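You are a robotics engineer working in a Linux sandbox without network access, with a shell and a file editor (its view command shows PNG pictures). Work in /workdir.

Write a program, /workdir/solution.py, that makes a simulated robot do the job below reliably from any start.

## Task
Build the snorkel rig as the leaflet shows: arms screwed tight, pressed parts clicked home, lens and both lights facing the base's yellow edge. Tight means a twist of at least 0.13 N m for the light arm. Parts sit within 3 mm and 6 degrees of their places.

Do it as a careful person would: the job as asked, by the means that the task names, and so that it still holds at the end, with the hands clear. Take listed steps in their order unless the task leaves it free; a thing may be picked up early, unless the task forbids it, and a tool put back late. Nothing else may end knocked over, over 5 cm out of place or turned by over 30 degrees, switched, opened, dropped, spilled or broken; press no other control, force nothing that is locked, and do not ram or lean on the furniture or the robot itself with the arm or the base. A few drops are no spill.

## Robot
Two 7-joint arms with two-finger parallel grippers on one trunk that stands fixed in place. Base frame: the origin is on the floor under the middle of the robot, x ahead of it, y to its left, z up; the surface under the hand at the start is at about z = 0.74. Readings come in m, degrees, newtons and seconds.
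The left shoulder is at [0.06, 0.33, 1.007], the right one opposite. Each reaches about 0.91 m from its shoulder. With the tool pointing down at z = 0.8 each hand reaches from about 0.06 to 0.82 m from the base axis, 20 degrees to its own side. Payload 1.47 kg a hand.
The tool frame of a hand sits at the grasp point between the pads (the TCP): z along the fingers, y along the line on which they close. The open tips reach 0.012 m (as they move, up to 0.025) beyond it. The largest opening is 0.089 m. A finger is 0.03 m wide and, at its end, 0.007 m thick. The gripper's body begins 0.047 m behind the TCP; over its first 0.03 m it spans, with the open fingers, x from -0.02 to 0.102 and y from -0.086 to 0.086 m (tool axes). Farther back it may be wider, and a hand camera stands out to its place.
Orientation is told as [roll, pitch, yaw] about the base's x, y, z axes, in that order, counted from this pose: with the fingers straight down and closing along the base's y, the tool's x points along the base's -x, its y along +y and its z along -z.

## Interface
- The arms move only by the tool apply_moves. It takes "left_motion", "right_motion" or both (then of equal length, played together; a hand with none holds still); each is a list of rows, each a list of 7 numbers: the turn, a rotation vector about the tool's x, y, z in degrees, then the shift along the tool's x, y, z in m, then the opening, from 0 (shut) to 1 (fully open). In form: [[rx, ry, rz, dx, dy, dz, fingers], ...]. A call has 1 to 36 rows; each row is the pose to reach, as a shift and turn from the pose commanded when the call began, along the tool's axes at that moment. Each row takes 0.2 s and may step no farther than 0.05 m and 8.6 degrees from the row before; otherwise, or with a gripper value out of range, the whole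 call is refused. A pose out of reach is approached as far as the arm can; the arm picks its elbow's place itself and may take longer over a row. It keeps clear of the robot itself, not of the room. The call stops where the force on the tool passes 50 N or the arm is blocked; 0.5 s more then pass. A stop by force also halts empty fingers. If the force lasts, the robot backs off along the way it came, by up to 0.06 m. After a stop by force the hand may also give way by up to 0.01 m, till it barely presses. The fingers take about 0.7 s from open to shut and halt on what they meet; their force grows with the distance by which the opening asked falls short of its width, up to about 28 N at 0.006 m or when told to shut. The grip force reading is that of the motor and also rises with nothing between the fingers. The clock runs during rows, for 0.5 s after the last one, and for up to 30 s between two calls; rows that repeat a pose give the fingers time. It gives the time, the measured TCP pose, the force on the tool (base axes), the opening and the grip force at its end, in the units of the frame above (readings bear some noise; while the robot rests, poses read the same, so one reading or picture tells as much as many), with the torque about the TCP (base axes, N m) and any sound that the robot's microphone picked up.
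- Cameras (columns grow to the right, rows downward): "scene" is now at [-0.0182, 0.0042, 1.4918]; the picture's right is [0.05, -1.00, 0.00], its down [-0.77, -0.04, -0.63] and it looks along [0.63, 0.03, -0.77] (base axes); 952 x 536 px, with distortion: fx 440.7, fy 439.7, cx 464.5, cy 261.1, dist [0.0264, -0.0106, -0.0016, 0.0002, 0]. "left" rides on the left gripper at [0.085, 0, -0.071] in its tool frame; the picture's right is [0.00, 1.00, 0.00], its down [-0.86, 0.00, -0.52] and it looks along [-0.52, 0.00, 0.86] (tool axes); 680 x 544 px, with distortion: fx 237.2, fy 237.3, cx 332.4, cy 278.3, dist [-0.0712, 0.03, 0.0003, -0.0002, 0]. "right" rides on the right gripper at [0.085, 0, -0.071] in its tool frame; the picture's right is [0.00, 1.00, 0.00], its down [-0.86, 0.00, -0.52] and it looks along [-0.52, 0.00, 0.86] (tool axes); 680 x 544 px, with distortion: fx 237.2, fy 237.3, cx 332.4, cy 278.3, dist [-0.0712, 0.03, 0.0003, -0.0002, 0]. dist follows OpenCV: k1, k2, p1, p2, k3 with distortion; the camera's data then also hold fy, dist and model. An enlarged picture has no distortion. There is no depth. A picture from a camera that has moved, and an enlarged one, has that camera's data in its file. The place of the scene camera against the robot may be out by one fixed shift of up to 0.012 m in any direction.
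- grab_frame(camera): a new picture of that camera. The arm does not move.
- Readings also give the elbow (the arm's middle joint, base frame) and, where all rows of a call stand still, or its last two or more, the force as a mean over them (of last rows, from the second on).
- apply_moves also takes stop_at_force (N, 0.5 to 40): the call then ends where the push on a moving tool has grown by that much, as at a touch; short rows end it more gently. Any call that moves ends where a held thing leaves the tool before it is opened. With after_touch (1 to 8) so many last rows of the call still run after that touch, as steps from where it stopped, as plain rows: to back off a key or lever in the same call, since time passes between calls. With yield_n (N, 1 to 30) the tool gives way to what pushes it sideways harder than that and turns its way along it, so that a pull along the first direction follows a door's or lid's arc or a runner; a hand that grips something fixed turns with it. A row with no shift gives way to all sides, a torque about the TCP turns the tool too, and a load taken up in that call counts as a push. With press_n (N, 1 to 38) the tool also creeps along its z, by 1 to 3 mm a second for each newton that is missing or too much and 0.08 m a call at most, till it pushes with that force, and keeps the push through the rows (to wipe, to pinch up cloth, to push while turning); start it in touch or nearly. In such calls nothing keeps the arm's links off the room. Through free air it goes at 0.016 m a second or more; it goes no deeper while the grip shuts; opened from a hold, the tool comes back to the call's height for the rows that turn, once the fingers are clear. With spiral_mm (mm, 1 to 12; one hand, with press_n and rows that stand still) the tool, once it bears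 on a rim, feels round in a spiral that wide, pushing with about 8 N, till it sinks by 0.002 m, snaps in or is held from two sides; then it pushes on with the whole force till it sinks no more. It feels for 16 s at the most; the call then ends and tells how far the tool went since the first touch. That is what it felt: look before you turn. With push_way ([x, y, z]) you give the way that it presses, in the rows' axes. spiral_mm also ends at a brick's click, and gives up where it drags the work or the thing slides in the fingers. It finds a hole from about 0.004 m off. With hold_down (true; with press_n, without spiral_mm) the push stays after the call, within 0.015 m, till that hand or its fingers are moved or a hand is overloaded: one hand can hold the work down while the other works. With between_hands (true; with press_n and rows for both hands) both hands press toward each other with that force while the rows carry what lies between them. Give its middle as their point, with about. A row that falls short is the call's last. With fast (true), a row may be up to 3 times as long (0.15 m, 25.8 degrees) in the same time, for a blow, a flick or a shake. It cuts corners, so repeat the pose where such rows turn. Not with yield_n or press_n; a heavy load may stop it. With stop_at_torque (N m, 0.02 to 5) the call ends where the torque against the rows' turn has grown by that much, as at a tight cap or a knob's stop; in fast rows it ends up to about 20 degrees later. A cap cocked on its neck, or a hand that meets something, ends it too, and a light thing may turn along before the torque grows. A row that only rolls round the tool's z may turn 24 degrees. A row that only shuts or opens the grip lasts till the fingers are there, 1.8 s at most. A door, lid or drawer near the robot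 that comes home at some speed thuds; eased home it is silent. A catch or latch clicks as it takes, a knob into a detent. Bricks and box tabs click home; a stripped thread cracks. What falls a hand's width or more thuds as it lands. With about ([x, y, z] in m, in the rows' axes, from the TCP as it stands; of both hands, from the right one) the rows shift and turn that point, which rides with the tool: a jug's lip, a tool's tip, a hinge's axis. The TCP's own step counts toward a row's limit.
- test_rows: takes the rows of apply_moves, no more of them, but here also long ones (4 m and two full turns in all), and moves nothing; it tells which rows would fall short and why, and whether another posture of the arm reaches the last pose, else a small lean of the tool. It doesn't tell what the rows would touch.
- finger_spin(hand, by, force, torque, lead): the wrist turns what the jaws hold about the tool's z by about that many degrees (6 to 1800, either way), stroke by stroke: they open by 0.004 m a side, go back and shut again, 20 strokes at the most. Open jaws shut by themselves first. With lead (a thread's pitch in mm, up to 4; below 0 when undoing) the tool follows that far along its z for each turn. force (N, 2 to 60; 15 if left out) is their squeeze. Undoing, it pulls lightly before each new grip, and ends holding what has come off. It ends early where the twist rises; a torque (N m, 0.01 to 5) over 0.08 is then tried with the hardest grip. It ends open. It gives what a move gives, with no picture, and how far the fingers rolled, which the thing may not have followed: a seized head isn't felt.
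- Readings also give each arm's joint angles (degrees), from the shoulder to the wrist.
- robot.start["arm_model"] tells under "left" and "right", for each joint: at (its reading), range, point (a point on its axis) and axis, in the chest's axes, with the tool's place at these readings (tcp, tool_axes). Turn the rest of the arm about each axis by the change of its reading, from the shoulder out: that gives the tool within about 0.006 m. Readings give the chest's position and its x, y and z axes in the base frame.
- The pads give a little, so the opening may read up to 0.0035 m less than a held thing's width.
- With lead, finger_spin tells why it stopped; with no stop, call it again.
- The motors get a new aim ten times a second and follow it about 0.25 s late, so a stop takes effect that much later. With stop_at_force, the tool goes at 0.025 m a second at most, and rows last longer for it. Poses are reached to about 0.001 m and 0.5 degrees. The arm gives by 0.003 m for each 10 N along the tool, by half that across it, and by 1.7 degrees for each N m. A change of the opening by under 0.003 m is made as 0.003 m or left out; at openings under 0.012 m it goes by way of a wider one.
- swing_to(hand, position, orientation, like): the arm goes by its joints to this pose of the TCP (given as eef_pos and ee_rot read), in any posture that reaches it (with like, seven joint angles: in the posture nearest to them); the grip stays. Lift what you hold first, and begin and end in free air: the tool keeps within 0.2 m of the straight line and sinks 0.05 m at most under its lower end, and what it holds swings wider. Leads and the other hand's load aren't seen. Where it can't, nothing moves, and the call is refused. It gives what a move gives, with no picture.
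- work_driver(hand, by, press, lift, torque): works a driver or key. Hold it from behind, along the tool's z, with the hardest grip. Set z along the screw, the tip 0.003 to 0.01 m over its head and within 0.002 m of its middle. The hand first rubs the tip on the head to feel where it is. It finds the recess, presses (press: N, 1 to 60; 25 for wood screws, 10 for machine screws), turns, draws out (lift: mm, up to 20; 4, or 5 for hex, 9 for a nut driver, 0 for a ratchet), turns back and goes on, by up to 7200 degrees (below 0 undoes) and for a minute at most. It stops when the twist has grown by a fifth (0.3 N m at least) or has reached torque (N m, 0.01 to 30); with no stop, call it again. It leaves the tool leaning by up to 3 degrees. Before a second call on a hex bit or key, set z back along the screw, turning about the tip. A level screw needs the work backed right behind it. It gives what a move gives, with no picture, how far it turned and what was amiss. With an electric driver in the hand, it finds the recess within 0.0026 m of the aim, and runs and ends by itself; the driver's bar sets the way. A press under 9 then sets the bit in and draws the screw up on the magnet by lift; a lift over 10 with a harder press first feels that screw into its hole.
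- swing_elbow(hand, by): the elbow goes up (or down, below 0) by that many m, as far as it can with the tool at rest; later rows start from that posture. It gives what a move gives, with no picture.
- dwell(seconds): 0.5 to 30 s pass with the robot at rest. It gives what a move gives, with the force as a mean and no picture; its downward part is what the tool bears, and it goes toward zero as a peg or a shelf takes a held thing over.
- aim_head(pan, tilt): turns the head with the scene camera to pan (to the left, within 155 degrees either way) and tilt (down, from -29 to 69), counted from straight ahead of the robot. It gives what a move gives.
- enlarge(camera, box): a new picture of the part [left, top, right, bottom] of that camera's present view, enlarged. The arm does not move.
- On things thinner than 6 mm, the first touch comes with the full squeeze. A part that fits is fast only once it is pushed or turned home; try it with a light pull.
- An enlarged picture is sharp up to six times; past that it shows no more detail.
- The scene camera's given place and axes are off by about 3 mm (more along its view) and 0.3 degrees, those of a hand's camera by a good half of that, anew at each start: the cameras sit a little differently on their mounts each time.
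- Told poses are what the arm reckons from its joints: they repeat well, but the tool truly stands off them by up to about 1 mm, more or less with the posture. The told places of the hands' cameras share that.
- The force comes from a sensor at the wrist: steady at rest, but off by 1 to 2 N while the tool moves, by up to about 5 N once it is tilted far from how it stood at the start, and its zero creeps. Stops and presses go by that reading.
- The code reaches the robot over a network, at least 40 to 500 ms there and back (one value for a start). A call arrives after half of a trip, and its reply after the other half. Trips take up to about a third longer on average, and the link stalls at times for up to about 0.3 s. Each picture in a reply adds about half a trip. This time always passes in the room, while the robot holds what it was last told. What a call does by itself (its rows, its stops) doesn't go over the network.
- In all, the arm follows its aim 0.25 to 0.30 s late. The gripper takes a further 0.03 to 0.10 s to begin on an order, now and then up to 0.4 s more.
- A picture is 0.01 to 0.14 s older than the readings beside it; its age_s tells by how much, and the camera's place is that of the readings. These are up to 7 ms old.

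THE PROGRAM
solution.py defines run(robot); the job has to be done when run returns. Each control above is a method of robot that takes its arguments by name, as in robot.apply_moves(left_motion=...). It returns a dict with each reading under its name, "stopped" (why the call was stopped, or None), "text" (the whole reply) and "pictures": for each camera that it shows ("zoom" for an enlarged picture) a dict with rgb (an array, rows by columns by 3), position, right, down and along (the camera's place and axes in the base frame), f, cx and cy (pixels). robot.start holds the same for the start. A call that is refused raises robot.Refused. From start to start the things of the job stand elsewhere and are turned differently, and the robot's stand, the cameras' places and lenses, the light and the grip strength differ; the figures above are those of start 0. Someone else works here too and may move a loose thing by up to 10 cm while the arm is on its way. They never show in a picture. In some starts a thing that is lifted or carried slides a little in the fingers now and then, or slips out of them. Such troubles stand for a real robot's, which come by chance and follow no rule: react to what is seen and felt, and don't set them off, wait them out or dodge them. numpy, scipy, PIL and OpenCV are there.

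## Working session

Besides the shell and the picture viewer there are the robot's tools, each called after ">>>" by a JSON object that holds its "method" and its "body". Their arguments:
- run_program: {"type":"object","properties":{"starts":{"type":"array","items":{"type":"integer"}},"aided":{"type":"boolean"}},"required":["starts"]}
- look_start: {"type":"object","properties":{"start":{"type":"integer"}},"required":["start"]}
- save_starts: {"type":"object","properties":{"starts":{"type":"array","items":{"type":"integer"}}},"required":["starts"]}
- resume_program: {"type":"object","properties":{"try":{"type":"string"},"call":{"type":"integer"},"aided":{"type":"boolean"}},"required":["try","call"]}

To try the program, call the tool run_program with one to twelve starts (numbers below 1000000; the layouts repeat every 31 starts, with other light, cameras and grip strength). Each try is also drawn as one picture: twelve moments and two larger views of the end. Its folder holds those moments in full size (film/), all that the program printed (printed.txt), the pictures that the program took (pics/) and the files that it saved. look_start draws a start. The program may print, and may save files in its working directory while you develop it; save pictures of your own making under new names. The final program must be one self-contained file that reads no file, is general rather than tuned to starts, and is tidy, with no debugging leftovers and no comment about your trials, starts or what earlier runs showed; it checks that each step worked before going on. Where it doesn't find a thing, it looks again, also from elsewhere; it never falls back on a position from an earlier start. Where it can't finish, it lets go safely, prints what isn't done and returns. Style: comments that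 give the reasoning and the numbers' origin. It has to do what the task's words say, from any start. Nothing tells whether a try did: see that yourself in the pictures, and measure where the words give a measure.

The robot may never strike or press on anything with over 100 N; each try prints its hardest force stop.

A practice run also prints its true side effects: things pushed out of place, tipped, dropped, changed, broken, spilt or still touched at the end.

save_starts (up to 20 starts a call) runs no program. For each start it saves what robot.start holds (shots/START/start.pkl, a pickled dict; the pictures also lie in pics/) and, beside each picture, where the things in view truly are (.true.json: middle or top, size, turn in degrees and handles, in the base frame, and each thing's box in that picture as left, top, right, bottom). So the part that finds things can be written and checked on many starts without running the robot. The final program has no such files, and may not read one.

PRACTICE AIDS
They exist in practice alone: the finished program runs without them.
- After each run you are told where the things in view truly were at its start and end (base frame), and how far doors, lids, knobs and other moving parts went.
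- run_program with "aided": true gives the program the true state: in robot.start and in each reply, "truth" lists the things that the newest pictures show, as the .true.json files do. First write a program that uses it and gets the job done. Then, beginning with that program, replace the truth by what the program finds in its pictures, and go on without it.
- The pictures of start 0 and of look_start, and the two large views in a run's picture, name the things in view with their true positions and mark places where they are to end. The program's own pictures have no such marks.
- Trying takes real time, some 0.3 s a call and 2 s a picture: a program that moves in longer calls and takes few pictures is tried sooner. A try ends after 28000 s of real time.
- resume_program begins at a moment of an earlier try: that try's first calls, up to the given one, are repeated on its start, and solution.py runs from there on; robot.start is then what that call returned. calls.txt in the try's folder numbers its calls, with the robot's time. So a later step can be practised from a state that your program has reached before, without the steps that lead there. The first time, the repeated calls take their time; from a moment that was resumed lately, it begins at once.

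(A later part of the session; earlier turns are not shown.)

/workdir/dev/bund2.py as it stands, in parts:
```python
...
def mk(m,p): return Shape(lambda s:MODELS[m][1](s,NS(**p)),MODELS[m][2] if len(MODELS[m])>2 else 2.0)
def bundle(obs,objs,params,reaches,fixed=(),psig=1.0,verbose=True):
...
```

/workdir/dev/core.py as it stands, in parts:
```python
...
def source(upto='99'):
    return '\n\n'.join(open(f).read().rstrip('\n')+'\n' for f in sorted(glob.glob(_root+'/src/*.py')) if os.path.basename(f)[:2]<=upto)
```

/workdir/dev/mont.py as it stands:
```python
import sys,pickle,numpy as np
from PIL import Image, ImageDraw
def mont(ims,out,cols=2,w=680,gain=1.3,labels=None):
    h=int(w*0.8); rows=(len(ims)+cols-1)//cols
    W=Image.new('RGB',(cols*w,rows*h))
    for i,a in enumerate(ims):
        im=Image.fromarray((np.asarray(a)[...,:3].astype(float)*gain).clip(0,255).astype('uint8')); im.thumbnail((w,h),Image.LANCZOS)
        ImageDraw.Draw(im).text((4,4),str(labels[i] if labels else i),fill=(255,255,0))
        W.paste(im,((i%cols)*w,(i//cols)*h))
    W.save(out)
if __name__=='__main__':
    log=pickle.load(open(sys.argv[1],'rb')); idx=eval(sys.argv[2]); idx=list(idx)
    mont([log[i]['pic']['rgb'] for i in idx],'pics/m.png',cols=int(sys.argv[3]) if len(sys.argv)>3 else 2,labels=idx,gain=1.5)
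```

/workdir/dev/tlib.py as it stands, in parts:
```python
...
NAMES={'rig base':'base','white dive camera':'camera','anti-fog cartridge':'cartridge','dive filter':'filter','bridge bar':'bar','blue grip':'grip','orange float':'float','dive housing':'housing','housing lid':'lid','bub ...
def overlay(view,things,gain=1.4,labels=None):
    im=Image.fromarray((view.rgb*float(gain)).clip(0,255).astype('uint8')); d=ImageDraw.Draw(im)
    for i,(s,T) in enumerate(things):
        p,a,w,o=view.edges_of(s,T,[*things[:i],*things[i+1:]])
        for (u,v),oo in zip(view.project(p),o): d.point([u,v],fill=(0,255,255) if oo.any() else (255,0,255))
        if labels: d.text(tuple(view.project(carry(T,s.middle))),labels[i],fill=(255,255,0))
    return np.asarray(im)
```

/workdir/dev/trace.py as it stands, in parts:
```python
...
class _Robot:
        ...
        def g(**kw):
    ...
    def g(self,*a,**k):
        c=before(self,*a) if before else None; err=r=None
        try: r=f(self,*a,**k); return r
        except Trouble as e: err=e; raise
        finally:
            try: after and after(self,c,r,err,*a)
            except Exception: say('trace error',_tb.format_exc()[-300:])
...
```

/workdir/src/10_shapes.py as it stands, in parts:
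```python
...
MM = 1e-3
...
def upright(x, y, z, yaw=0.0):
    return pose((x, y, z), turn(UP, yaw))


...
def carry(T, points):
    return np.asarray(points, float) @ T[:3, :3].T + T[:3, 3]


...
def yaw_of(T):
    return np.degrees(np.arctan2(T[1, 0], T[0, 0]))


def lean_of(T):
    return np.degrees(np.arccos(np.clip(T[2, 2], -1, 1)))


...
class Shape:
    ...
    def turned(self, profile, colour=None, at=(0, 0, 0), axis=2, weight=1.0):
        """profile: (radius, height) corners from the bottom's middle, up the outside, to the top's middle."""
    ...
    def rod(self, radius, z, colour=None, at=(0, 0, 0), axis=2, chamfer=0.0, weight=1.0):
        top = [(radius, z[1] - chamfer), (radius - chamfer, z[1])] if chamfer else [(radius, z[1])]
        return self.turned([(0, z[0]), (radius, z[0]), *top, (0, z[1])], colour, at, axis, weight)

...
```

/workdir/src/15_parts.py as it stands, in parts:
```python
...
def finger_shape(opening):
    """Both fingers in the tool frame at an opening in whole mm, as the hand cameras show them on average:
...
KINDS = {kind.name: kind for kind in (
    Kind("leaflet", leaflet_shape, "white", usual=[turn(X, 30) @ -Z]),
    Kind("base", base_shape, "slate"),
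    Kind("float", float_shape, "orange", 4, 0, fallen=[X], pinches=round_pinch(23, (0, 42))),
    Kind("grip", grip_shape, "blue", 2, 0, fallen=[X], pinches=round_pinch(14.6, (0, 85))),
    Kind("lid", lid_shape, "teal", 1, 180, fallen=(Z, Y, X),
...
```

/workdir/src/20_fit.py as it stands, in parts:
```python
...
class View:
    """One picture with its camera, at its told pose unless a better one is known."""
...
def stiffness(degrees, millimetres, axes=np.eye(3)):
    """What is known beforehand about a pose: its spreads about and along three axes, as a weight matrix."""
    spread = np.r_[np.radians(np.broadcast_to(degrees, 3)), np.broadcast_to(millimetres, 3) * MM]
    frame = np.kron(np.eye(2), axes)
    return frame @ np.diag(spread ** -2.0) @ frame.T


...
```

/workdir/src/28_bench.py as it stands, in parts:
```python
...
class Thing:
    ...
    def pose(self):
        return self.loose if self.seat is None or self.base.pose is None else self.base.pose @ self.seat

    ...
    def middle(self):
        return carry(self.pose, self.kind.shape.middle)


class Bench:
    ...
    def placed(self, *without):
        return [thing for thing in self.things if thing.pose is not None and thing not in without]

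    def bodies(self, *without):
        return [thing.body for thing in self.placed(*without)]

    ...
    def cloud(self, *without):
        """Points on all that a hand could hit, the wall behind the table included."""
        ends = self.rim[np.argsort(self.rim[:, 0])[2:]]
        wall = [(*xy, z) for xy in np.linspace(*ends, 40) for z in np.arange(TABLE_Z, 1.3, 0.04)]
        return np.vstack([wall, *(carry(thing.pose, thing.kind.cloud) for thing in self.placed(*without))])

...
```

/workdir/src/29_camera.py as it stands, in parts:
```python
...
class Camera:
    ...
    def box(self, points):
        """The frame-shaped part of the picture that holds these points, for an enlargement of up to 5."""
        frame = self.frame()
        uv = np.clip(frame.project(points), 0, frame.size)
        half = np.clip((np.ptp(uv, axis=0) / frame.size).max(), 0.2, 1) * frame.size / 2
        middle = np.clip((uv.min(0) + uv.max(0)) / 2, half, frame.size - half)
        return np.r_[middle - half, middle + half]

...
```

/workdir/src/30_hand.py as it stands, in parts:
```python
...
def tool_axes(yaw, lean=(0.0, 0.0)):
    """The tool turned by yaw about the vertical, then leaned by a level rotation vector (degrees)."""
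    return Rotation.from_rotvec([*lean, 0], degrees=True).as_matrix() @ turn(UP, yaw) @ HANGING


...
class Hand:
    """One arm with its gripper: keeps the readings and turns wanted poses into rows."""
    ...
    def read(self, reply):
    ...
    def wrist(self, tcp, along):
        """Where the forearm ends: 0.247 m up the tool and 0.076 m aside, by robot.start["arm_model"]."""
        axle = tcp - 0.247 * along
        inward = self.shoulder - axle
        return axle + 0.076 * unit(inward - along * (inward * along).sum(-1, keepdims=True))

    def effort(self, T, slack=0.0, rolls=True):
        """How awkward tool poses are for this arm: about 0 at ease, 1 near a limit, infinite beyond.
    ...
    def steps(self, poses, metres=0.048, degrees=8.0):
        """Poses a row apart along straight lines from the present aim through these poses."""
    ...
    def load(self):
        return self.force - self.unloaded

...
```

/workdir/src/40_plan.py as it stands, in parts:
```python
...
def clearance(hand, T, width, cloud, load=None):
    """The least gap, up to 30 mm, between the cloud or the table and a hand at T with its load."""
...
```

```bash
cd /workdir && cat dev/bund2.py; grep -n -A3 -E "grip|arm|level|light|bar" dev/models.py | cut -c1-260 | head -50; cat dev/tlib.py dev/core.py
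```

```text
# generic bundle: obs=(view, shift_sigma_mm, [(objname)]) ; objs: name->dict(model,T,known,about?) ; MODELS: name->(params dict, builder(s,p))
from types import SimpleNamespace as NS
def mk(m,p): return Shape(lambda s:MODELS[m][1](s,NS(**p)),MODELS[m][2] if len(MODELS[m])>2 else 2.0)
def bundle(obs,objs,params,reaches,fixed=(),psig=1.0,verbose=True):
    pn=[(m,k) for m in sorted(set(o['model'] for o in objs.values())) for k in params[m] if (m,k) not in fixed and (m,'*') not in fixed]
    P00={m:dict(p) for m,p in params.items()}; on=list(objs); oo=len(pn); vo=oo+6*len(on); N=vo+6*len(obs)
    for o in objs.values(): o.setdefault('prior',o['T'].copy())
    base=[ob['view'].pose.copy() for ob in obs]; mounts=[np.eye(4) for _ in obs]
    def place(i): v=obs[i]['view']; v.pose=base[i]@mounts[i]; v.eye=v.pose[:3,3]; return v
    for reach in reaches:
        shapes={m:mk(m,params[m]) for m in set(o['model'] for o in objs.values())}
        pert={(m,k):mk(m,{**params[m],k:params[m][k]+0.01}) for m,k in pn}
        rows=[]; stats=[]
        for vi,ob in enumerate(obs):
            v=place(vi)
            for name in ob['objs']:
                o=objs[name]; s=shapes[o['model']]; T=o['T']
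                p,a,w,_=v.edges_of(s,T,[*ob.get('others',()),*[(shapes[objs[n]['model']],objs[n]['T']) for n in ob['objs'] if n!=name]])
                if len(p)<6: continue
                ac,miss,clear=v.measure(p,a,reach*MM); eye=carry(inverse(T),v.eye)
                e0=s.edges(eye)[0]; idx=cKDTree(e0).query(carry(inverse(T),p))[1]; cols=[]; J=[]
                for j,(m,k) in enumerate(pn):
                    if m!=o['model']: continue
                    e1=pert[m,k].edges(eye)[0]
                    d=(e1[idx] if len(e1)==len(e0) else e1[cKDTree(e1).query(e0[idx])[1]])-e0[idx]
                    dd=((d@T[:3,:3].T)*ac).sum(1)/0.01; cols.append(j); J.append(np.where(np.abs(dd)<5e-3,dd,0))
                ab=carry(o['prior'],s.middle); i=oo+6*on.index(name); cols+=range(i,i+6); J+=list(np.c_[np.cross(p-ab,ac),ac].T)
                cols+=range(vo+6*vi,vo+6*vi+6); J+=list(-np.c_[np.cross(p-v.eye,ac)@v.pose[:3,:3],ac@v.pose[:3,:3]].T)
                rows.append((np.array(cols),np.array(J).T,miss,w*clear*min(1,100/w.sum())/max(0.1e-3,0.4*v.metres_per_pixel(p.mean(0)))**2))
                stats.append(round(float(np.average((clear>0)*np.exp(-(miss/0.35e-3)**2),weights=w)),2))
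        K=np.zeros((N,N)); drift=np.zeros(N)
        for j,(m,k) in enumerate(pn): K[j,j]=1/psig**2; drift[j]=params[m][k]-P00[m][k]
        for i,n in enumerate(on):
            o=objs[n]; i=oo+6*i; K[i:i+6,i:i+6]=o['known']; drift[i:i+6]=offset_from(o['T'],o['prior'],carry(o['prior'],shapes[o['model']].middle))
        for i,ob in enumerate(obs):
            j=vo+6*i; K[j:j+6,j:j+6]=ob['known']; drift[j:j+6]=offset_from(mounts[i],np.eye(4),np.zeros(3))
        d=np.zeros(N)
        for _ in range(4):
            H=K.copy(); g=-K@drift
            for c,J,miss,w0 in rows:
                w=w0/(1+((miss-J@d[c])/(0.35*reach*MM))**2)**2; H[np.ix_(c,c)]+=J.T@(J*w[:,None]); g[c]+=J.T@(w*miss)
            d=np.linalg.solve(H,g)
        for j,(m,k) in enumerate(pn):
            params[m][k]=float(params[m][k]+np.clip(d[j],-reach,reach))
            if k.endswith('b') or k.endswith('c'): params[m][k]=max(params[m][k],0.05)
        for i,n in enumerate(on):
            o=objs[n]; o['T']=nudged(o['T'],d[oo+6*i:oo+6*i+6],carry(o['prior'],shapes[o['model']].middle))
        for i in range(len(obs)): mounts[i]=mounts[i]@nudged(np.eye(4),d[vo+6*i:vo+6*i+6],np.zeros(3))
    for i in range(len(obs)): place(i)
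    sd=np.sqrt(np.diag(np.linalg.inv(H))); M=np.array([offset_from(m,np.eye(4),np.zeros(3)) for m in mounts]); M[:,:3]=np.degrees(M[:,:3]); M[:,3:]*=1e3
    if verbose:
        print('met',np.percentile(stats,[0,25,50,75,100]))
        for m in sorted(set(m for m,k in pn)): print(m,' '.join(f"{k}={params[m][k]:.2f}{'?' if sd[j]>0.25 else ''}" for j,(mm,k) in enumerate(pn) if mm==m))
        print('view moves mean',M.mean(0).round(2),'sd',M.std(0).round(2))
    return M
8: level=dict(r=13,h=17,ri=11,z1=7,z2=15,mr=5.3),
9- float=dict(r=23,h=42,c=1,ri=8.65,ci=1.05),
10: grip=dict(r=14.2,rt=14,h=85,ri=5.5),
11: bar=dict(L=116,W=14,h=8,b=0.7,hr=6,pr=4.5,ph=17,pc=0.8,px=100),
12: arm=dict(nr=13,nh=16,r=7.8,h=104,pr=5,ph=114,pc=1),
13: light=dict(r=16,z=29,yb=31,yf=-30.5,c=3,fc=1.5,br=16.6,b0=-29,b1=-16,sr=11,sy=0,hr=5.2),
14-)
15-def m_base(s,g):
16-    s.box((-g.L,g.L),(-g.W,g.W),(0,g.h),'slate',g.b); s.box((-g.yl,g.yl),(g.y0,g.y1),(g.yz0,g.yz),'yellow',0.3)
--
35:def m_level(s,g): s.rod(g.r,(0,g.z1),'black').rod(g.r-.1,(g.z1,g.z2),'green').rod(g.r,(g.z2,g.h),'black').rod(g.ri,(g.h-.1,g.h+.05),'green')
36-def m_float(s,g): s.turned([(0,0),(g.r-g.c,0),(g.r,g.c),(g.r,g.h-g.c),(g.r-g.c,g.h),(g.ri+g.ci,g.h),(g.ri,g.h-g.ci),(0,g.h-g.ci)],'orange')
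37:def m_grip(s,g): s.rod(g.r,(0,g.h-3),'blue').turned([(0,g.h-3),(g.rt,g.h-3),(g.rt,g.h),(g.ri,g.h),(0,g.h)],'blue')
38:def m_bar(s,g):
39-    s.box((-g.L,g.L),(-g.W,g.W),(0,g.h),'steel',g.b).rod(g.pr,(g.h,g.ph),'steel',chamfer=g.pc)
40-    for x in(-g.px,g.px): s.rod(g.hr,(g.h-.1,g.h+.05),None,(x,0,0))
41:def m_arm(s,g): s.rod(g.nr,(0,g.nh)).rod(g.r,(g.nh,g.h),'black').rod(g.pr,(g.h,g.ph),'steel',chamfer=g.pc)
42:def m_light(s,g):
43-    s.turned([(0,g.yf),(g.r-g.fc,g.yf),(g.r,g.yf+g.fc),(g.r,g.yb-g.c),(g.r-g.c,g.yb),(0,g.yb)],'yellow',(0,0,g.z),axis=1)
44-    s.rod(g.br,(g.b0,g.b1),'black',(0,0,g.z),axis=1).turned([(0,0),(g.hr,0),(g.sr,0),(g.sr,20),(0,20)],'black',(0,g.sy,0))
45-MODELS={k:(p,globals()['m_'+k]) for k,p in P0.items()}
import sys; sys.path.insert(0,'/workdir/dev')
import core,pickle,json,glob,time
from PIL import Image, ImageDraw
from mont import mont
NAMES={'rig base':'base','white dive camera':'camera','anti-fog cartridge':'cartridge','dive filter':'filter','bridge bar':'bar','blue grip':'grip','orange float':'float','dive housing':'housing','housing lid':'lid','bubble level':'level','light arm':'arm','dive light':'light'}
def overlay(view,things,gain=1.4,labels=None):
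    im=Image.fromarray((view.rgb*float(gain)).clip(0,255).astype('uint8')); d=ImageDraw.Draw(im)
    for i,(s,T) in enumerate(things):
        p,a,w,o=view.edges_of(s,T,[*things[:i],*things[i+1:]])
        for (u,v),oo in zip(view.project(p),o): d.point([u,v],fill=(0,255,255) if oo.any() else (255,0,255))
        if labels: d.text(tuple(view.project(carry(T,s.middle))),labels[i],fill=(255,255,0))
    return np.asarray(im)
import glob,os
_root=os.path.dirname(os.path.dirname(os.path.abspath(__file__)))
def source(upto='99'):
    return '\n\n'.join(open(f).read().rstrip('\n')+'\n' for f in sorted(glob.glob(_root+'/src/*.py')) if os.path.basename(f)[:2]<=upto)
```

```bash
cd /workdir && cat > dev/cases.py <<'E'
exec(open('/workdir/dev/tlib.py').read()); exec(core.source('40'))
np.set_printoptions(suppress=True,linewidth=200,precision=2)
def load_view(d,hand=None):
    P=d['pose']; v=View(dict(rgb=cv2.imdecode(d['png'],1),position=P[:3,3],right=P[:3,0],down=P[:3,1],along=P[:3,2],f=d['f'],cx=d['c'][0],cy=d['c'][1]))
    if hand: v.blockers=[(finger_shape(round(hand['opening']/MM)),hand['aim'])]
    return v
def load_case(f):
    c=pickle.load(open(f,'rb')); c['views']=[load_view(v,c['hand']) for v in c['views']]; b=Bench(); b.rim=c['rim']
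    for t,(n,l,s) in zip(b.things,c['things']): t.loose,t.seat=l,s
    c['bench']=b; return c
def truth_of(c,name,near):
    ts=[t for t in c['truth'] if NAMES.get(t['name'])==name]
    t=min(ts,key=lambda t:np.linalg.norm(np.array(t['centre'])-near)) if ts else None
    return t if t and np.linalg.norm(np.array(t['centre'])-near)<.03 else None
E
cat > dev/fit4.py <<'E'
exec(open('/workdir/dev/cases.py').read()); exec(open('dev/bund2.py').read())
def m_grip(s,g): s.turned([(0,0),(g.r-g.bc,0),(g.r,g.bc),(g.r,g.h-g.zc),(g.r-g.rc,g.h),(g.ri+g.ic,g.h),(g.ri,g.h-g.ic),(0,g.h-g.ic)],'blue')
def m_arm(s,g): s.rod(g.nr,(0,g.nh)).rod(g.r,(g.nh,g.h),'black').rod(g.pr,(g.h,g.ph),'steel',chamfer=g.pc)
def m_level(s,g): s.rod(g.r,(0,g.z1),'black').rod(g.r-.1,(g.z1,g.z2),'green').rod(g.r,(g.z2,g.h)).rod(g.ri,(g.h-.1,g.h+.05),'green')
def m_filter(s,g): s.box((-g.L,g.L),(-g.t,g.t),(0,g.h),'red',.5).box((-g.l,g.l),(-g.t2,g.t2),(g.h-1,g.H),'red',.5)
P0=dict(grip=dict(r=14.4,bc=.5,h=84,zc=1,rc=.6,ri=5.5,ic=.8),arm=dict(nr=13,nh=16,r=7.8,h=103.5,pr=5,ph=114,pc=1.2),level=dict(r=13.2,z1=7,z2=15,h=16.5,ri=11),filter=dict(L=18,t=2.5,h=36,l=10.9,t2=2.3,H=68))
MODELS={k:(p,globals()['m_'+k]) for k,p in P0.items()}
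name=sys.argv[1]; obs=[]; objs={}
for f in sorted(glob.glob(f'runs/01[34]*/cases/*_in_{name}.pkl')+glob.glob(f'runs/01[34]*/cases/*_ver_{name}.pkl')):
    c=load_case(f); T=c['T']; k=KINDS[name]; t=truth_of(c,name,carry(T,k.shape.middle))
    if t is None or t['tilt']>1 or lean_of(T)>4: continue
    key=(name,f.split('/')[1],tuple(t['centre']))
    if key not in objs:
        if not objs: print(t['size'])
        sh=mk(name,P0[name]); objs[key]=dict(model=name,T=upright(*T[:2,3],t['centre'][2]-sh.middle[2],yaw_of(T)),known=stiffness((.1,.1,3),(2,2,.3)))
    obs.append(dict(view=c['views'][0],objs=[key],known=stiffness(.1,.4),others=c['bench'].bodies(c['bench'].things[c['index']])))
print(len(objs),len(obs)); params={k:dict(p) for k,p in P0.items()}
bundle(obs,objs,params,[2,1.5,1.2,1,.8,.6,.5,.5])
print(np.mean([(carry(o['T'],mk(name,params[name]).middle)-k[2])*1e3 for k,o in objs.items()],0))
mont([overlay(ob['view'],[(mk(name,params[name]),objs[ob['objs'][0]]['T'])]) for ob in obs[:3]],f'pics/f_{name}.png',cols=3,w=600,gain=1)
E
for n in grip arm level filter; do python3 dev/fit4.py $n; done; python3 - <<'E'
from PIL import Image
import numpy as np
Image.fromarray(np.vstack([np.asarray(Image.open(f'/workdir/pics/f_{n}.png').convert('RGB')) for n in('grip','arm')])).save('/workdir/pics/m.png')
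E
```

```text
[0.03, 0.03, 0.085]
25 42
met [0.3  0.82 0.84 0.85 0.99]
grip r=14.95 bc=1.37? h=84.63 zc=0.05 rc=0.05 ri=5.39 ic=0.06
view moves mean [ 0.02  0.01  0.   -0.   -0.    0.01] sd [0.07 0.07 0.04 0.18 0.15 0.24]
[-0.07 -0.09  0.32]
[0.026, 0.026, 0.114]
4 6
met [0.81 0.83 0.86 0.89 0.89]
arm nr=13.04 nh=15.49 r=7.87 h=103.14 pr=4.96 ph=114.19 pc=1.22
view moves mean [ 0.03 -0.02 -0.01 -0.   -0.02  0.02] sd [0.06 0.08 0.05 0.11 0.2  0.22]
[-0.08 -0.22  0.12]
[0.026, 0.026, 0.017]
4 6
met [0.81 0.82 0.83 0.83 0.84]
level r=13.19 z1=6.64 z2=14.95 h=16.34 ri=11.08
view moves mean [-0.    0.01  0.01 -0.   -0.01  0.02] sd [0.02 0.02 0.01 0.2  0.16 0.2 ]
[-0.9  -0.26 -0.06]
[0.036, 0.005, 0.068]
11 17
met [0.8  0.89 0.93 0.95 0.96]
filter L=17.42 t=2.60 h=35.29? l=10.45 t2=2.43 H=68.08?
view moves mean [ 0.    0.02  0.01 -0.01 -0.01 -0.  ] sd [0.02 0.05 0.04 0.1  0.13 0.09]
[ 0.01 -0.28  0.04]
```

View /workdir/pics/m.png

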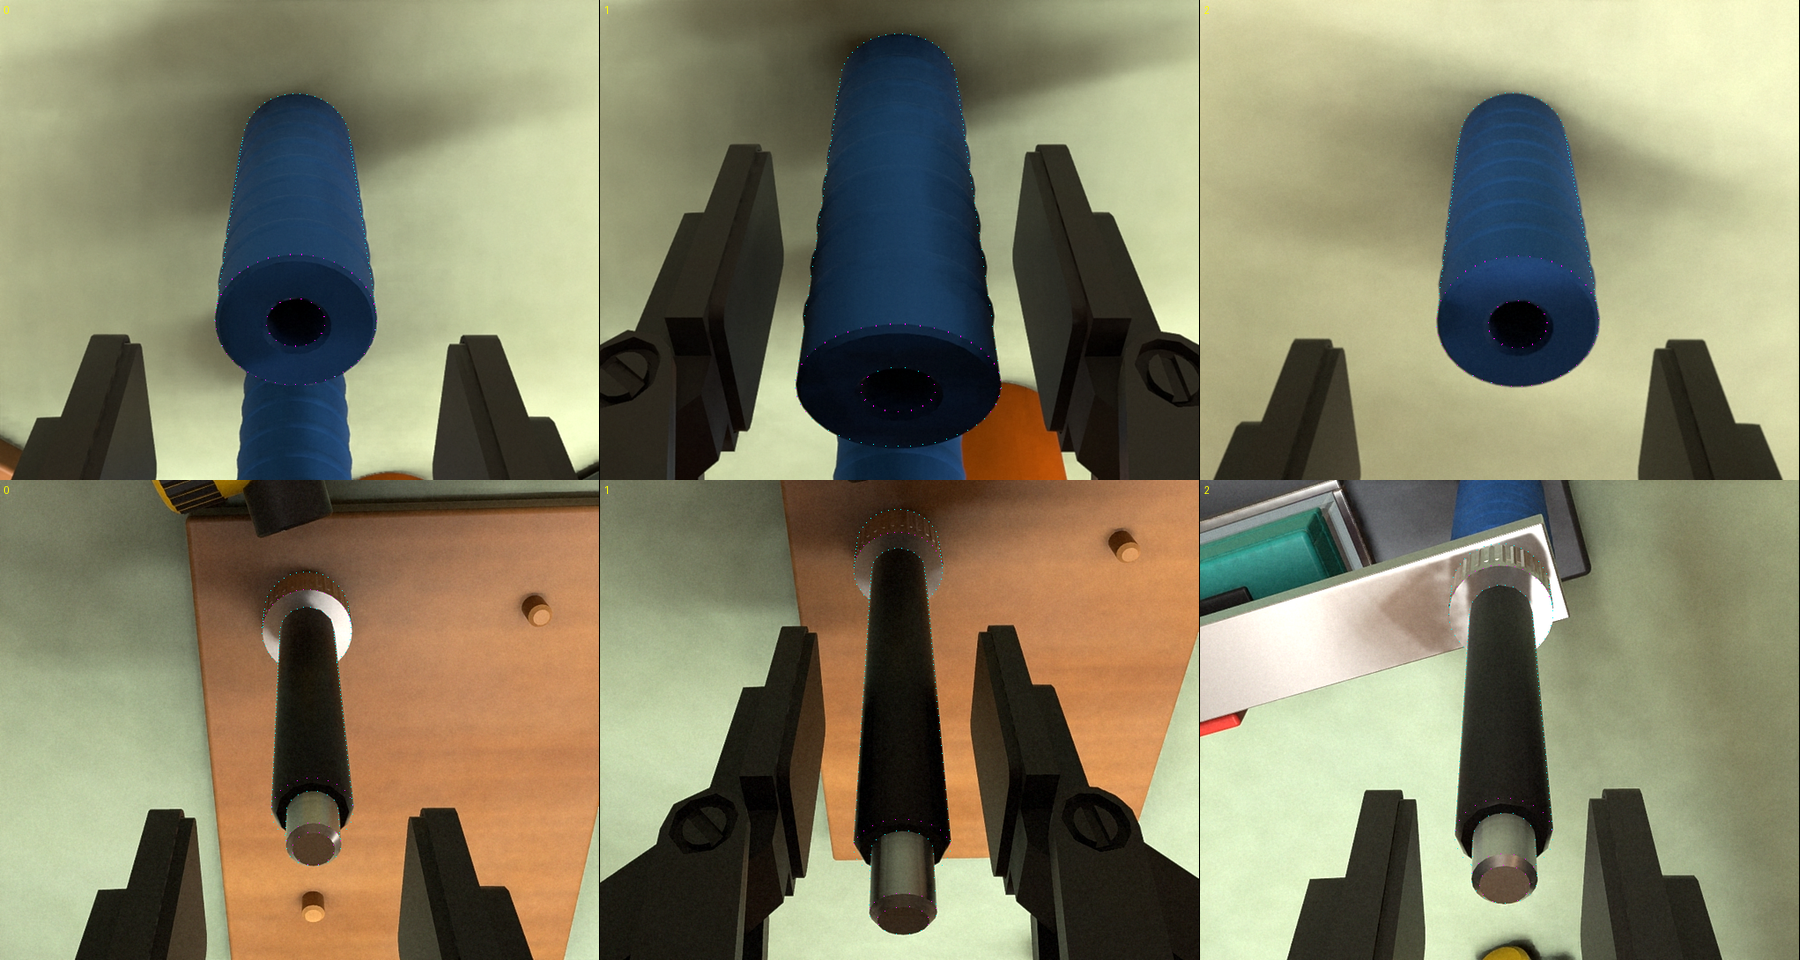

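```bash
cd /workdir && dev/lg 013_start5 | awk '/===== level/,/verify light/' | grep -E "apply|STUCK|mouth|=====" | cut -c1-150; echo; dev/lg 013_start6 | awk '/===== level/,/verify level/' | grep -E "apply|STUCK|mouth" | cut -c1-150; echo; dev/lg 013_start1 | awk '/===== housing/,/verify housing/' | grep -E "apply|STUCK|mouth|rig" | cut -c1-150; for s in 0 1 2 4 5 6; do grep -c STUCK runs/013_start$s/log.txt; done
```

```text
953c478 ===== level [0 0 103] cpu82
974c492 mouth bar d[1 -0.1 -0.1]r[0 0 0] met0.91 #135
980c494 apply r d[0.2 -0.3 7.6] F[0.6, -0.4, -0.1] Tz0.0 w25.9 FORCE 
981c495 apply r d[0.3 -0.3 7.7] F[0.6, -0.3, -0.2] Tz0.0 w25.9 
982c496 apply r d[0.2 -0.3 7.6] F[0.6, -0.5, -0.1] Tz0.0 w25.9 FORCE 
982c496 STUCK
985c501 mouth bar d[1 -0.2 -0.2]r[0 0 0] met0.91 #138
991c503 apply r d[0.7 -0.1 8 ] F[0.5, -0.4, 0.0] Tz0.0 w25.9 FORCE 
992c504 apply r d[0.9 -0.1 8.1] F[0.8, -0.4, -0.1] Tz-0.01 w25.9 
994c505 apply r d[0.8 -0.1 8.1] F[0.7, -0.4, 0.1] Tz-0.01 w25.9 FORCE 
996c506 apply r {'press_n': 8, 'spiral_mm': 3} d[-0.4 -0.2 1.8] F[0.5, -0.1, 1.3] Tz-0.01 w25.9 it sank and bears again, or is held from two sides
998c507 apply r d[-0.4 -0.4 1.9] F[0.5, -0.5, 1.1] Tz-0.01 w25.9 FORCE 
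999c508 apply r d[-0.3 -0.4 1.6] F[-0.7, -1.3, 4.0] Tz-0.01 w25.9 
1000c509 apply r d[-0.3 -0.4 1.3] F[-2.6, -2.4, 8.3] Tz-0.01 w25.9 
1001c510 apply r d[-0.4 -0.2 1.3] F[-5.3, -3.9, 14.0] Tz-0.01 w25.9 
1002c511 apply r d[-0.4 -0.3 0.2] F[-5.6, -3.2, 18.2] Tz0.01 w25.9 {'heard': 'snap'}
1003c512 apply r d[-0.5 -0.4 0.2] F[1.9, 0.2, 6.1] Tz0.0 w25.9 
1006c515 ===== light [-100 0 206.5] cpu89
1027c529 mouth arm d[0.7 1 0.1]r[0 0 0] met0.79 #144
1032c531 apply l d[0.1 0.2 1.6] F[-0.3, 0.2, -0.6] Tz-0.03 w61.9 FORCE 
1033c532 apply l d[0.3 0.2 1.6] F[0.0, 0.2, 1.7] Tz-0.02 w61.9 
1034c533 apply l d[0.4 0.1 1.5] F[-1.8, 1.8, 4.7] Tz0.02 w61.9 
1036c534 apply l d[0.4 0.2 1.3] F[-2.9, 1.6, 7.3] Tz0.02 w61.9 
1036c535 apply l d[0.3 0.2 1.2] F[-3.4, 3.1, 11.5] Tz0.03 w61.9 
1038c536 apply l d[0.1 0 1.1] F[-4.9, 3.9, 15.8] Tz0.06 w61.9 
1039c537 apply l d[0 0.3 0.2] F[-5.6, 4.5, 18.6] Tz0.05 w61.9 {'heard': 'snap'}
1040c538 apply l d[-0.2 0.8 0.2] F[1.5, -2.5, 11.8] Tz-0.03 w61.9 

732c336 mouth bar d[0.1 0 0.2]r[0 0 0.1] met0.89 #100
736c338 apply r d[-0.4 -0.1 7.4] F[0.1, -0.4, 0.6] Tz0.01 w25.7 FORCE 
738c339 apply r d[-0.3 0 7.6] F[0.5, 0.0, 0.3] Tz0.02 w25.7 
739c340 apply r d[-0.4 -0.1 7.5] F[0.4, -0.1, 0.4] Tz0.01 w25.7 FORCE 
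739c340 STUCK
742c345 mouth bar d[0.1 0 0.3]r[0 0 0.3] met0.87 #103
749c347 apply r d[-0.1 0.3 7.9] F[0.3, -0.3, 0.4] Tz0.01 w25.7 FORCE 
750c348 apply r d[0.2 0.5 8.2] F[0.7, 0.2, 0.4] Tz0.01 w25.7 
751c349 apply r d[-0.3 -0.5 7.4] F[0.2, -0.1, 0.7] Tz0.01 w25.7 FORCE 
755c350 apply r {'press_n': 8, 'spiral_mm': 3} d[-0.5 -0.9 1.3] F[0.6, -0.1, 1.4] Tz0.01 w25.7 it sank and bears again, or is held from two sides
756c351 apply r d[-0.5 -0.8 1.4] F[0.4, 0.3, 1.2] Tz0.01 w25.7 FORCE 
757c352 apply r d[-0.5 -0.7 1.3] F[-0.4, -1.0, 4.2] Tz0.01 w25.7 
758c353 apply r d[-0.5 -0.7 1.2] F[-1.6, -2.7, 7.7] Tz0.0 w25.7 
759c354 apply r d[-0.5 -0.8 1.1] F[-3.2, -3.8, 13.6] Tz0.01 w25.7 
760c355 apply r d[-0.5 -0.7 1 ] F[-3.3, -5.3, 18.1] Tz0.01 w25.7 
761c356 apply r d[-1 -0.8 -0.5] F[-3.5, -5.0, 21.3] Tz0.0 w25.7 {'heard': 'snap'}
762c357 apply r d[-1 -0.9 -0.5] F[1.4, 2.3, 8.8] Tz0.0 w25.7 

66c28 rig d[-0.3 -0.6 -0.5]r[-0.1 -0.1 0 ] met0.79 err[0.3 0.3 -0.1]y0t0/0 #6
66c28 mouth base d[0 0 0]r[0 0 0] met0.84 #7
71c30 apply r d[0.4 0.3 6.1] F[-0.9, 0.2, 0.5] Tz0.06 w38.1 FORCE 
73c31 apply r d[0.4 0.3 6.1] F[-0.9, 0.2, 0.6] Tz0.07 w38.1 
74c32 apply r d[0.4 0.1 5.9] F[-0.5, 0.0, 0.2] Tz0.0 w38.1 FORCE 
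74c32 STUCK
78c37 rig d[0.1 -0.2 0 ]r[0 0 -0.1] met0.80 err[0.4 0.1 -0.1]y0t0/0 #9
78c37 mouth base d[0 0 0]r[0 0 0] met0.84 #10
88c39 apply r d[-0.2 0.2 2.1] F[0.3, 0.3, 0.7] Tz0.0 w38.1 FORCE 
89c40 apply r d[-0.1 0.2 2 ] F[-0.4, -0.2, 2.6] Tz0.01 w38.1 
90c41 apply r d[0.1 0.1 1.8] F[-2.3, -1.7, 8.0] Tz0.03 w38.1 
91c42 apply r d[0 0.1 1.7] F[-3.1, -1.3, 12.5] Tz-0.01 w38.1 
92c43 apply r d[-0.2 -0.1 0.8] F[-6.2, -2.9, 18.8] Tz-0.05 w38.1 {'heard': 'snap'}
94c44 apply r d[-0.3 -0.1 0.9] F[2.0, 0.8, 6.1] Tz0.0 w38.1 
11
1
2
7
9
4
```

```bash
cd /workdir && cat > /tmp/t.py <<'E'
exec(open('/workdir/dev/cases.py').read())
f=sorted(glob.glob('runs/013_start6/cases/*ver_light.pkl'))[-1]; c=load_case(f); b=c['bench']
class R: start=pickle.load(open('shots/6/start.pkl','rb'))
h=Hand(R,'left'); h.aim=h.home; h.joints=np.array([-20,-43,-12,130,-8,92,10.])
goal=pose((.424,.323,.816),tool_axes(175,(-4,-46))); cl=b.cloud()
print([(t.kind.name,t.middle.round(3)) for t in b.placed() if t.seat is None], h.effort(goal), np.linalg.norm(h.wrist(goal[:3,3],goal[:3,2])-h.shoulder))
for w in(.071,.08): print(clearance(h,goal,w,cl))
for z in(.85,.9,.95,1,1.05,1.1):
    T=pose((.424,.323,z),goal[:3,:3]); print(z,h.effort(T,.004,False),clearance(h,T,.071,cl),np.linalg.norm(h.wrist(T[:3,3],T[:3,2])-h.shoulder))
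for T in h.steps([goal],.04,6): print(T[:3,3],h.effort(T,.004,False),round(clearance(h,T,.071,cl),3),round(np.linalg.norm(h.wrist(T[:3,3],T[:3,2])-h.shoulder),3))
E
python3 /tmp/t.py; cat dev/t_mock.py
```

```text
[('base', array([0.43, 0.1 , 0.8 ])), ('leaflet', array([ 0.84, -0.03,  0.87])), ('light', array([0.48, 0.32, 0.77])), ('board', array([0.56, 0.35, 0.75])), ('stand', array([ 0.6 , -0.34,  0.75]))] inf 0.1527461943604832
0.03
0.03
0.85 inf 0.03 0.13953959949126335
0.9 inf 0.03 0.13401423757288936
0.95 inf 0.03 0.14637465594339366
1 0.0 0.03 0.1728535422648104
1.05 0.0 0.03 0.20814210807412578
1.1 0.0 0.03 0.24852085062832688
[0.27 0.49 1.08] 0.0 0.03 0.366
[0.28 0.48 1.06] 0.0 0.03 0.343
[0.29 0.47 1.05] 0.0 0.03 0.32
[0.3  0.46 1.03] 0.0 0.03 0.296
[0.31 0.44 1.01] 0.0 0.03 0.273
[0.32 0.43 0.99] 0.0 0.03 0.249
[0.33 0.42 0.98] 0.0 0.03 0.226
[0.34 0.41 0.96] 0.0 0.03 0.203
[0.35 0.4  0.94] 0.0 0.03 0.181
[0.36 0.39 0.92] inf 0.03 0.162
[0.37 0.38 0.9 ] inf 0.03 0.145
[0.38 0.37 0.89] inf 0.03 0.133
[0.39 0.36 0.87] inf 0.03 0.127
[0.4  0.35 0.85] inf 0.03 0.128
[0.41 0.33 0.83] inf 0.03 0.137
[0.42 0.32 0.82] inf 0.03 0.153
# kinematic mock: no real vision; runs the Builder on a surveyed bench to catch planning and Python bugs
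exec(open('/workdir/dev/t_plan.py').read().split("if __name__")[0]); exec(core.source('99'))
class Mock:
    class Refused(Exception): pass
    def __init__(s):
        s.start=pickle.load(open('shots/0/start.pkl','rb')); s.r=dict(s.start); s.t=0; s.aim={}
        for h in('left','right'): s.aim[h]=pose(s.r[h+'_eef_pos'],HANGING)
    def rep(s,**k):
        for h,T in s.aim.items():
            s.r[h+'_eef_pos']=T[:3,3]; s.r[h+'_ee_rot']=Rotation.from_matrix(T[:3,:3]@HANGING).as_euler('xyz',degrees=True)
        s.r['stopped']=None; s.r['text']='twist'; return dict(s.r,heard='snap',**k)
    def apply_moves(s,**k):
        for h in('left','right'):
            rows=k.get(h+'_motion')
            if rows:
                A=s.aim[h]; prev=A; assert len(rows)<=36
                for r in rows:
                    T=A@pose(r[3:6],Rotation.from_rotvec(r[:3],degrees=True).as_matrix())
                    assert distance(T,prev)<=.05 and angle_between(T,prev)<=8.6,(distance(T,prev),angle_between(T,prev)); prev=T; s.t+=.2
                s.aim[h]=T; s.r[h+'_opening']=max(r[6]*.089,s.width if r[6]==0 else 0); s.t+=.8
                hd=B.hands[h=='right']; j=list(s.r[h+'_joint angles']); j[6]=hd.side*hd.roll(T); s.r[h+'_joint angles']=j
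        return s.rep()
    def swing_to(s,hand,position,orientation,like=None):
        s.aim[hand]=pose(position,Rotation.from_euler('xyz',orientation,degrees=True).as_matrix()@HANGING); s.r[hand+'_joint angles']=[0]*7; return s.rep()
    def finger_spin(s,**k): return s.rep()
    def aim_head(s,**k): return s.rep()
    def dwell(s,**k): return s.rep()
    def grab_frame(s,camera): return s.start
    def enlarge(s,camera,box):
        p=s.start['pictures'][camera]; assert 0<=box[0]<box[2]<=p['rgb'].shape[1] and 0<=box[1]<box[3]<=p['rgb'].shape[0],box
        k=170/(box[2]-box[0]); s.t+=.5
        return dict(pictures=dict(zoom=dict(p,dist=None,rgb=np.full((136,170,3),100,np.uint8),f=p['f']*k,fy=p['f']*k,cx=(p['cx']-box[0])*k,cy=(p['cy']-box[1])*k)))
_ri=Route.__init__
def ri(s,*a,**k):
    t=time.time(); _ri(s,*a,**k); 
    if s.found: R.width=s.width
    txt=' '.join(f"{s.hands[h].name[0]}{lean_of(s.poses[p]@s.tools[g]@pose(rotation=HANGING)):.0f}({s.cost[p,h,g]:.1f})d{1e3*s.firmness[g]:.0f}w{s.widths[g]*1e3:.0f}" for p,h,g in s.links) if s.found else 'NONE'
    if V and (len(a)<5 or not s.found) or len(a)<5 and (not s.found or len(s.links)>2+2*(s.kind.name=='light') or time.time()-t>8): print('  route',s.kind.name,f'{time.time()-t:.1f}s',txt)
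Route.__init__=ri
V='-v' in sys.argv
benches=[(a,load(a)) for a in sys.argv[1:] if a[0]!='-']
def fit(views,things,*a,**k): return things[0][1],0.8
Finder.score=lambda *a:(0.9,1.0); Finder.search=lambda *a,**k:[]; Bench.find_table=lambda *a:None; Bench.update=lambda *a:None
for f_,b in benches:
    R=Mock(); B=Builder(R); B.bench=b; t0=time.time()
    B.build(); print(f_,'robot time',round(R.t),'cpu',round(time.time()-t0),'seated',sum(t.seat is not None for t in B.bench.things),flush=True)
```

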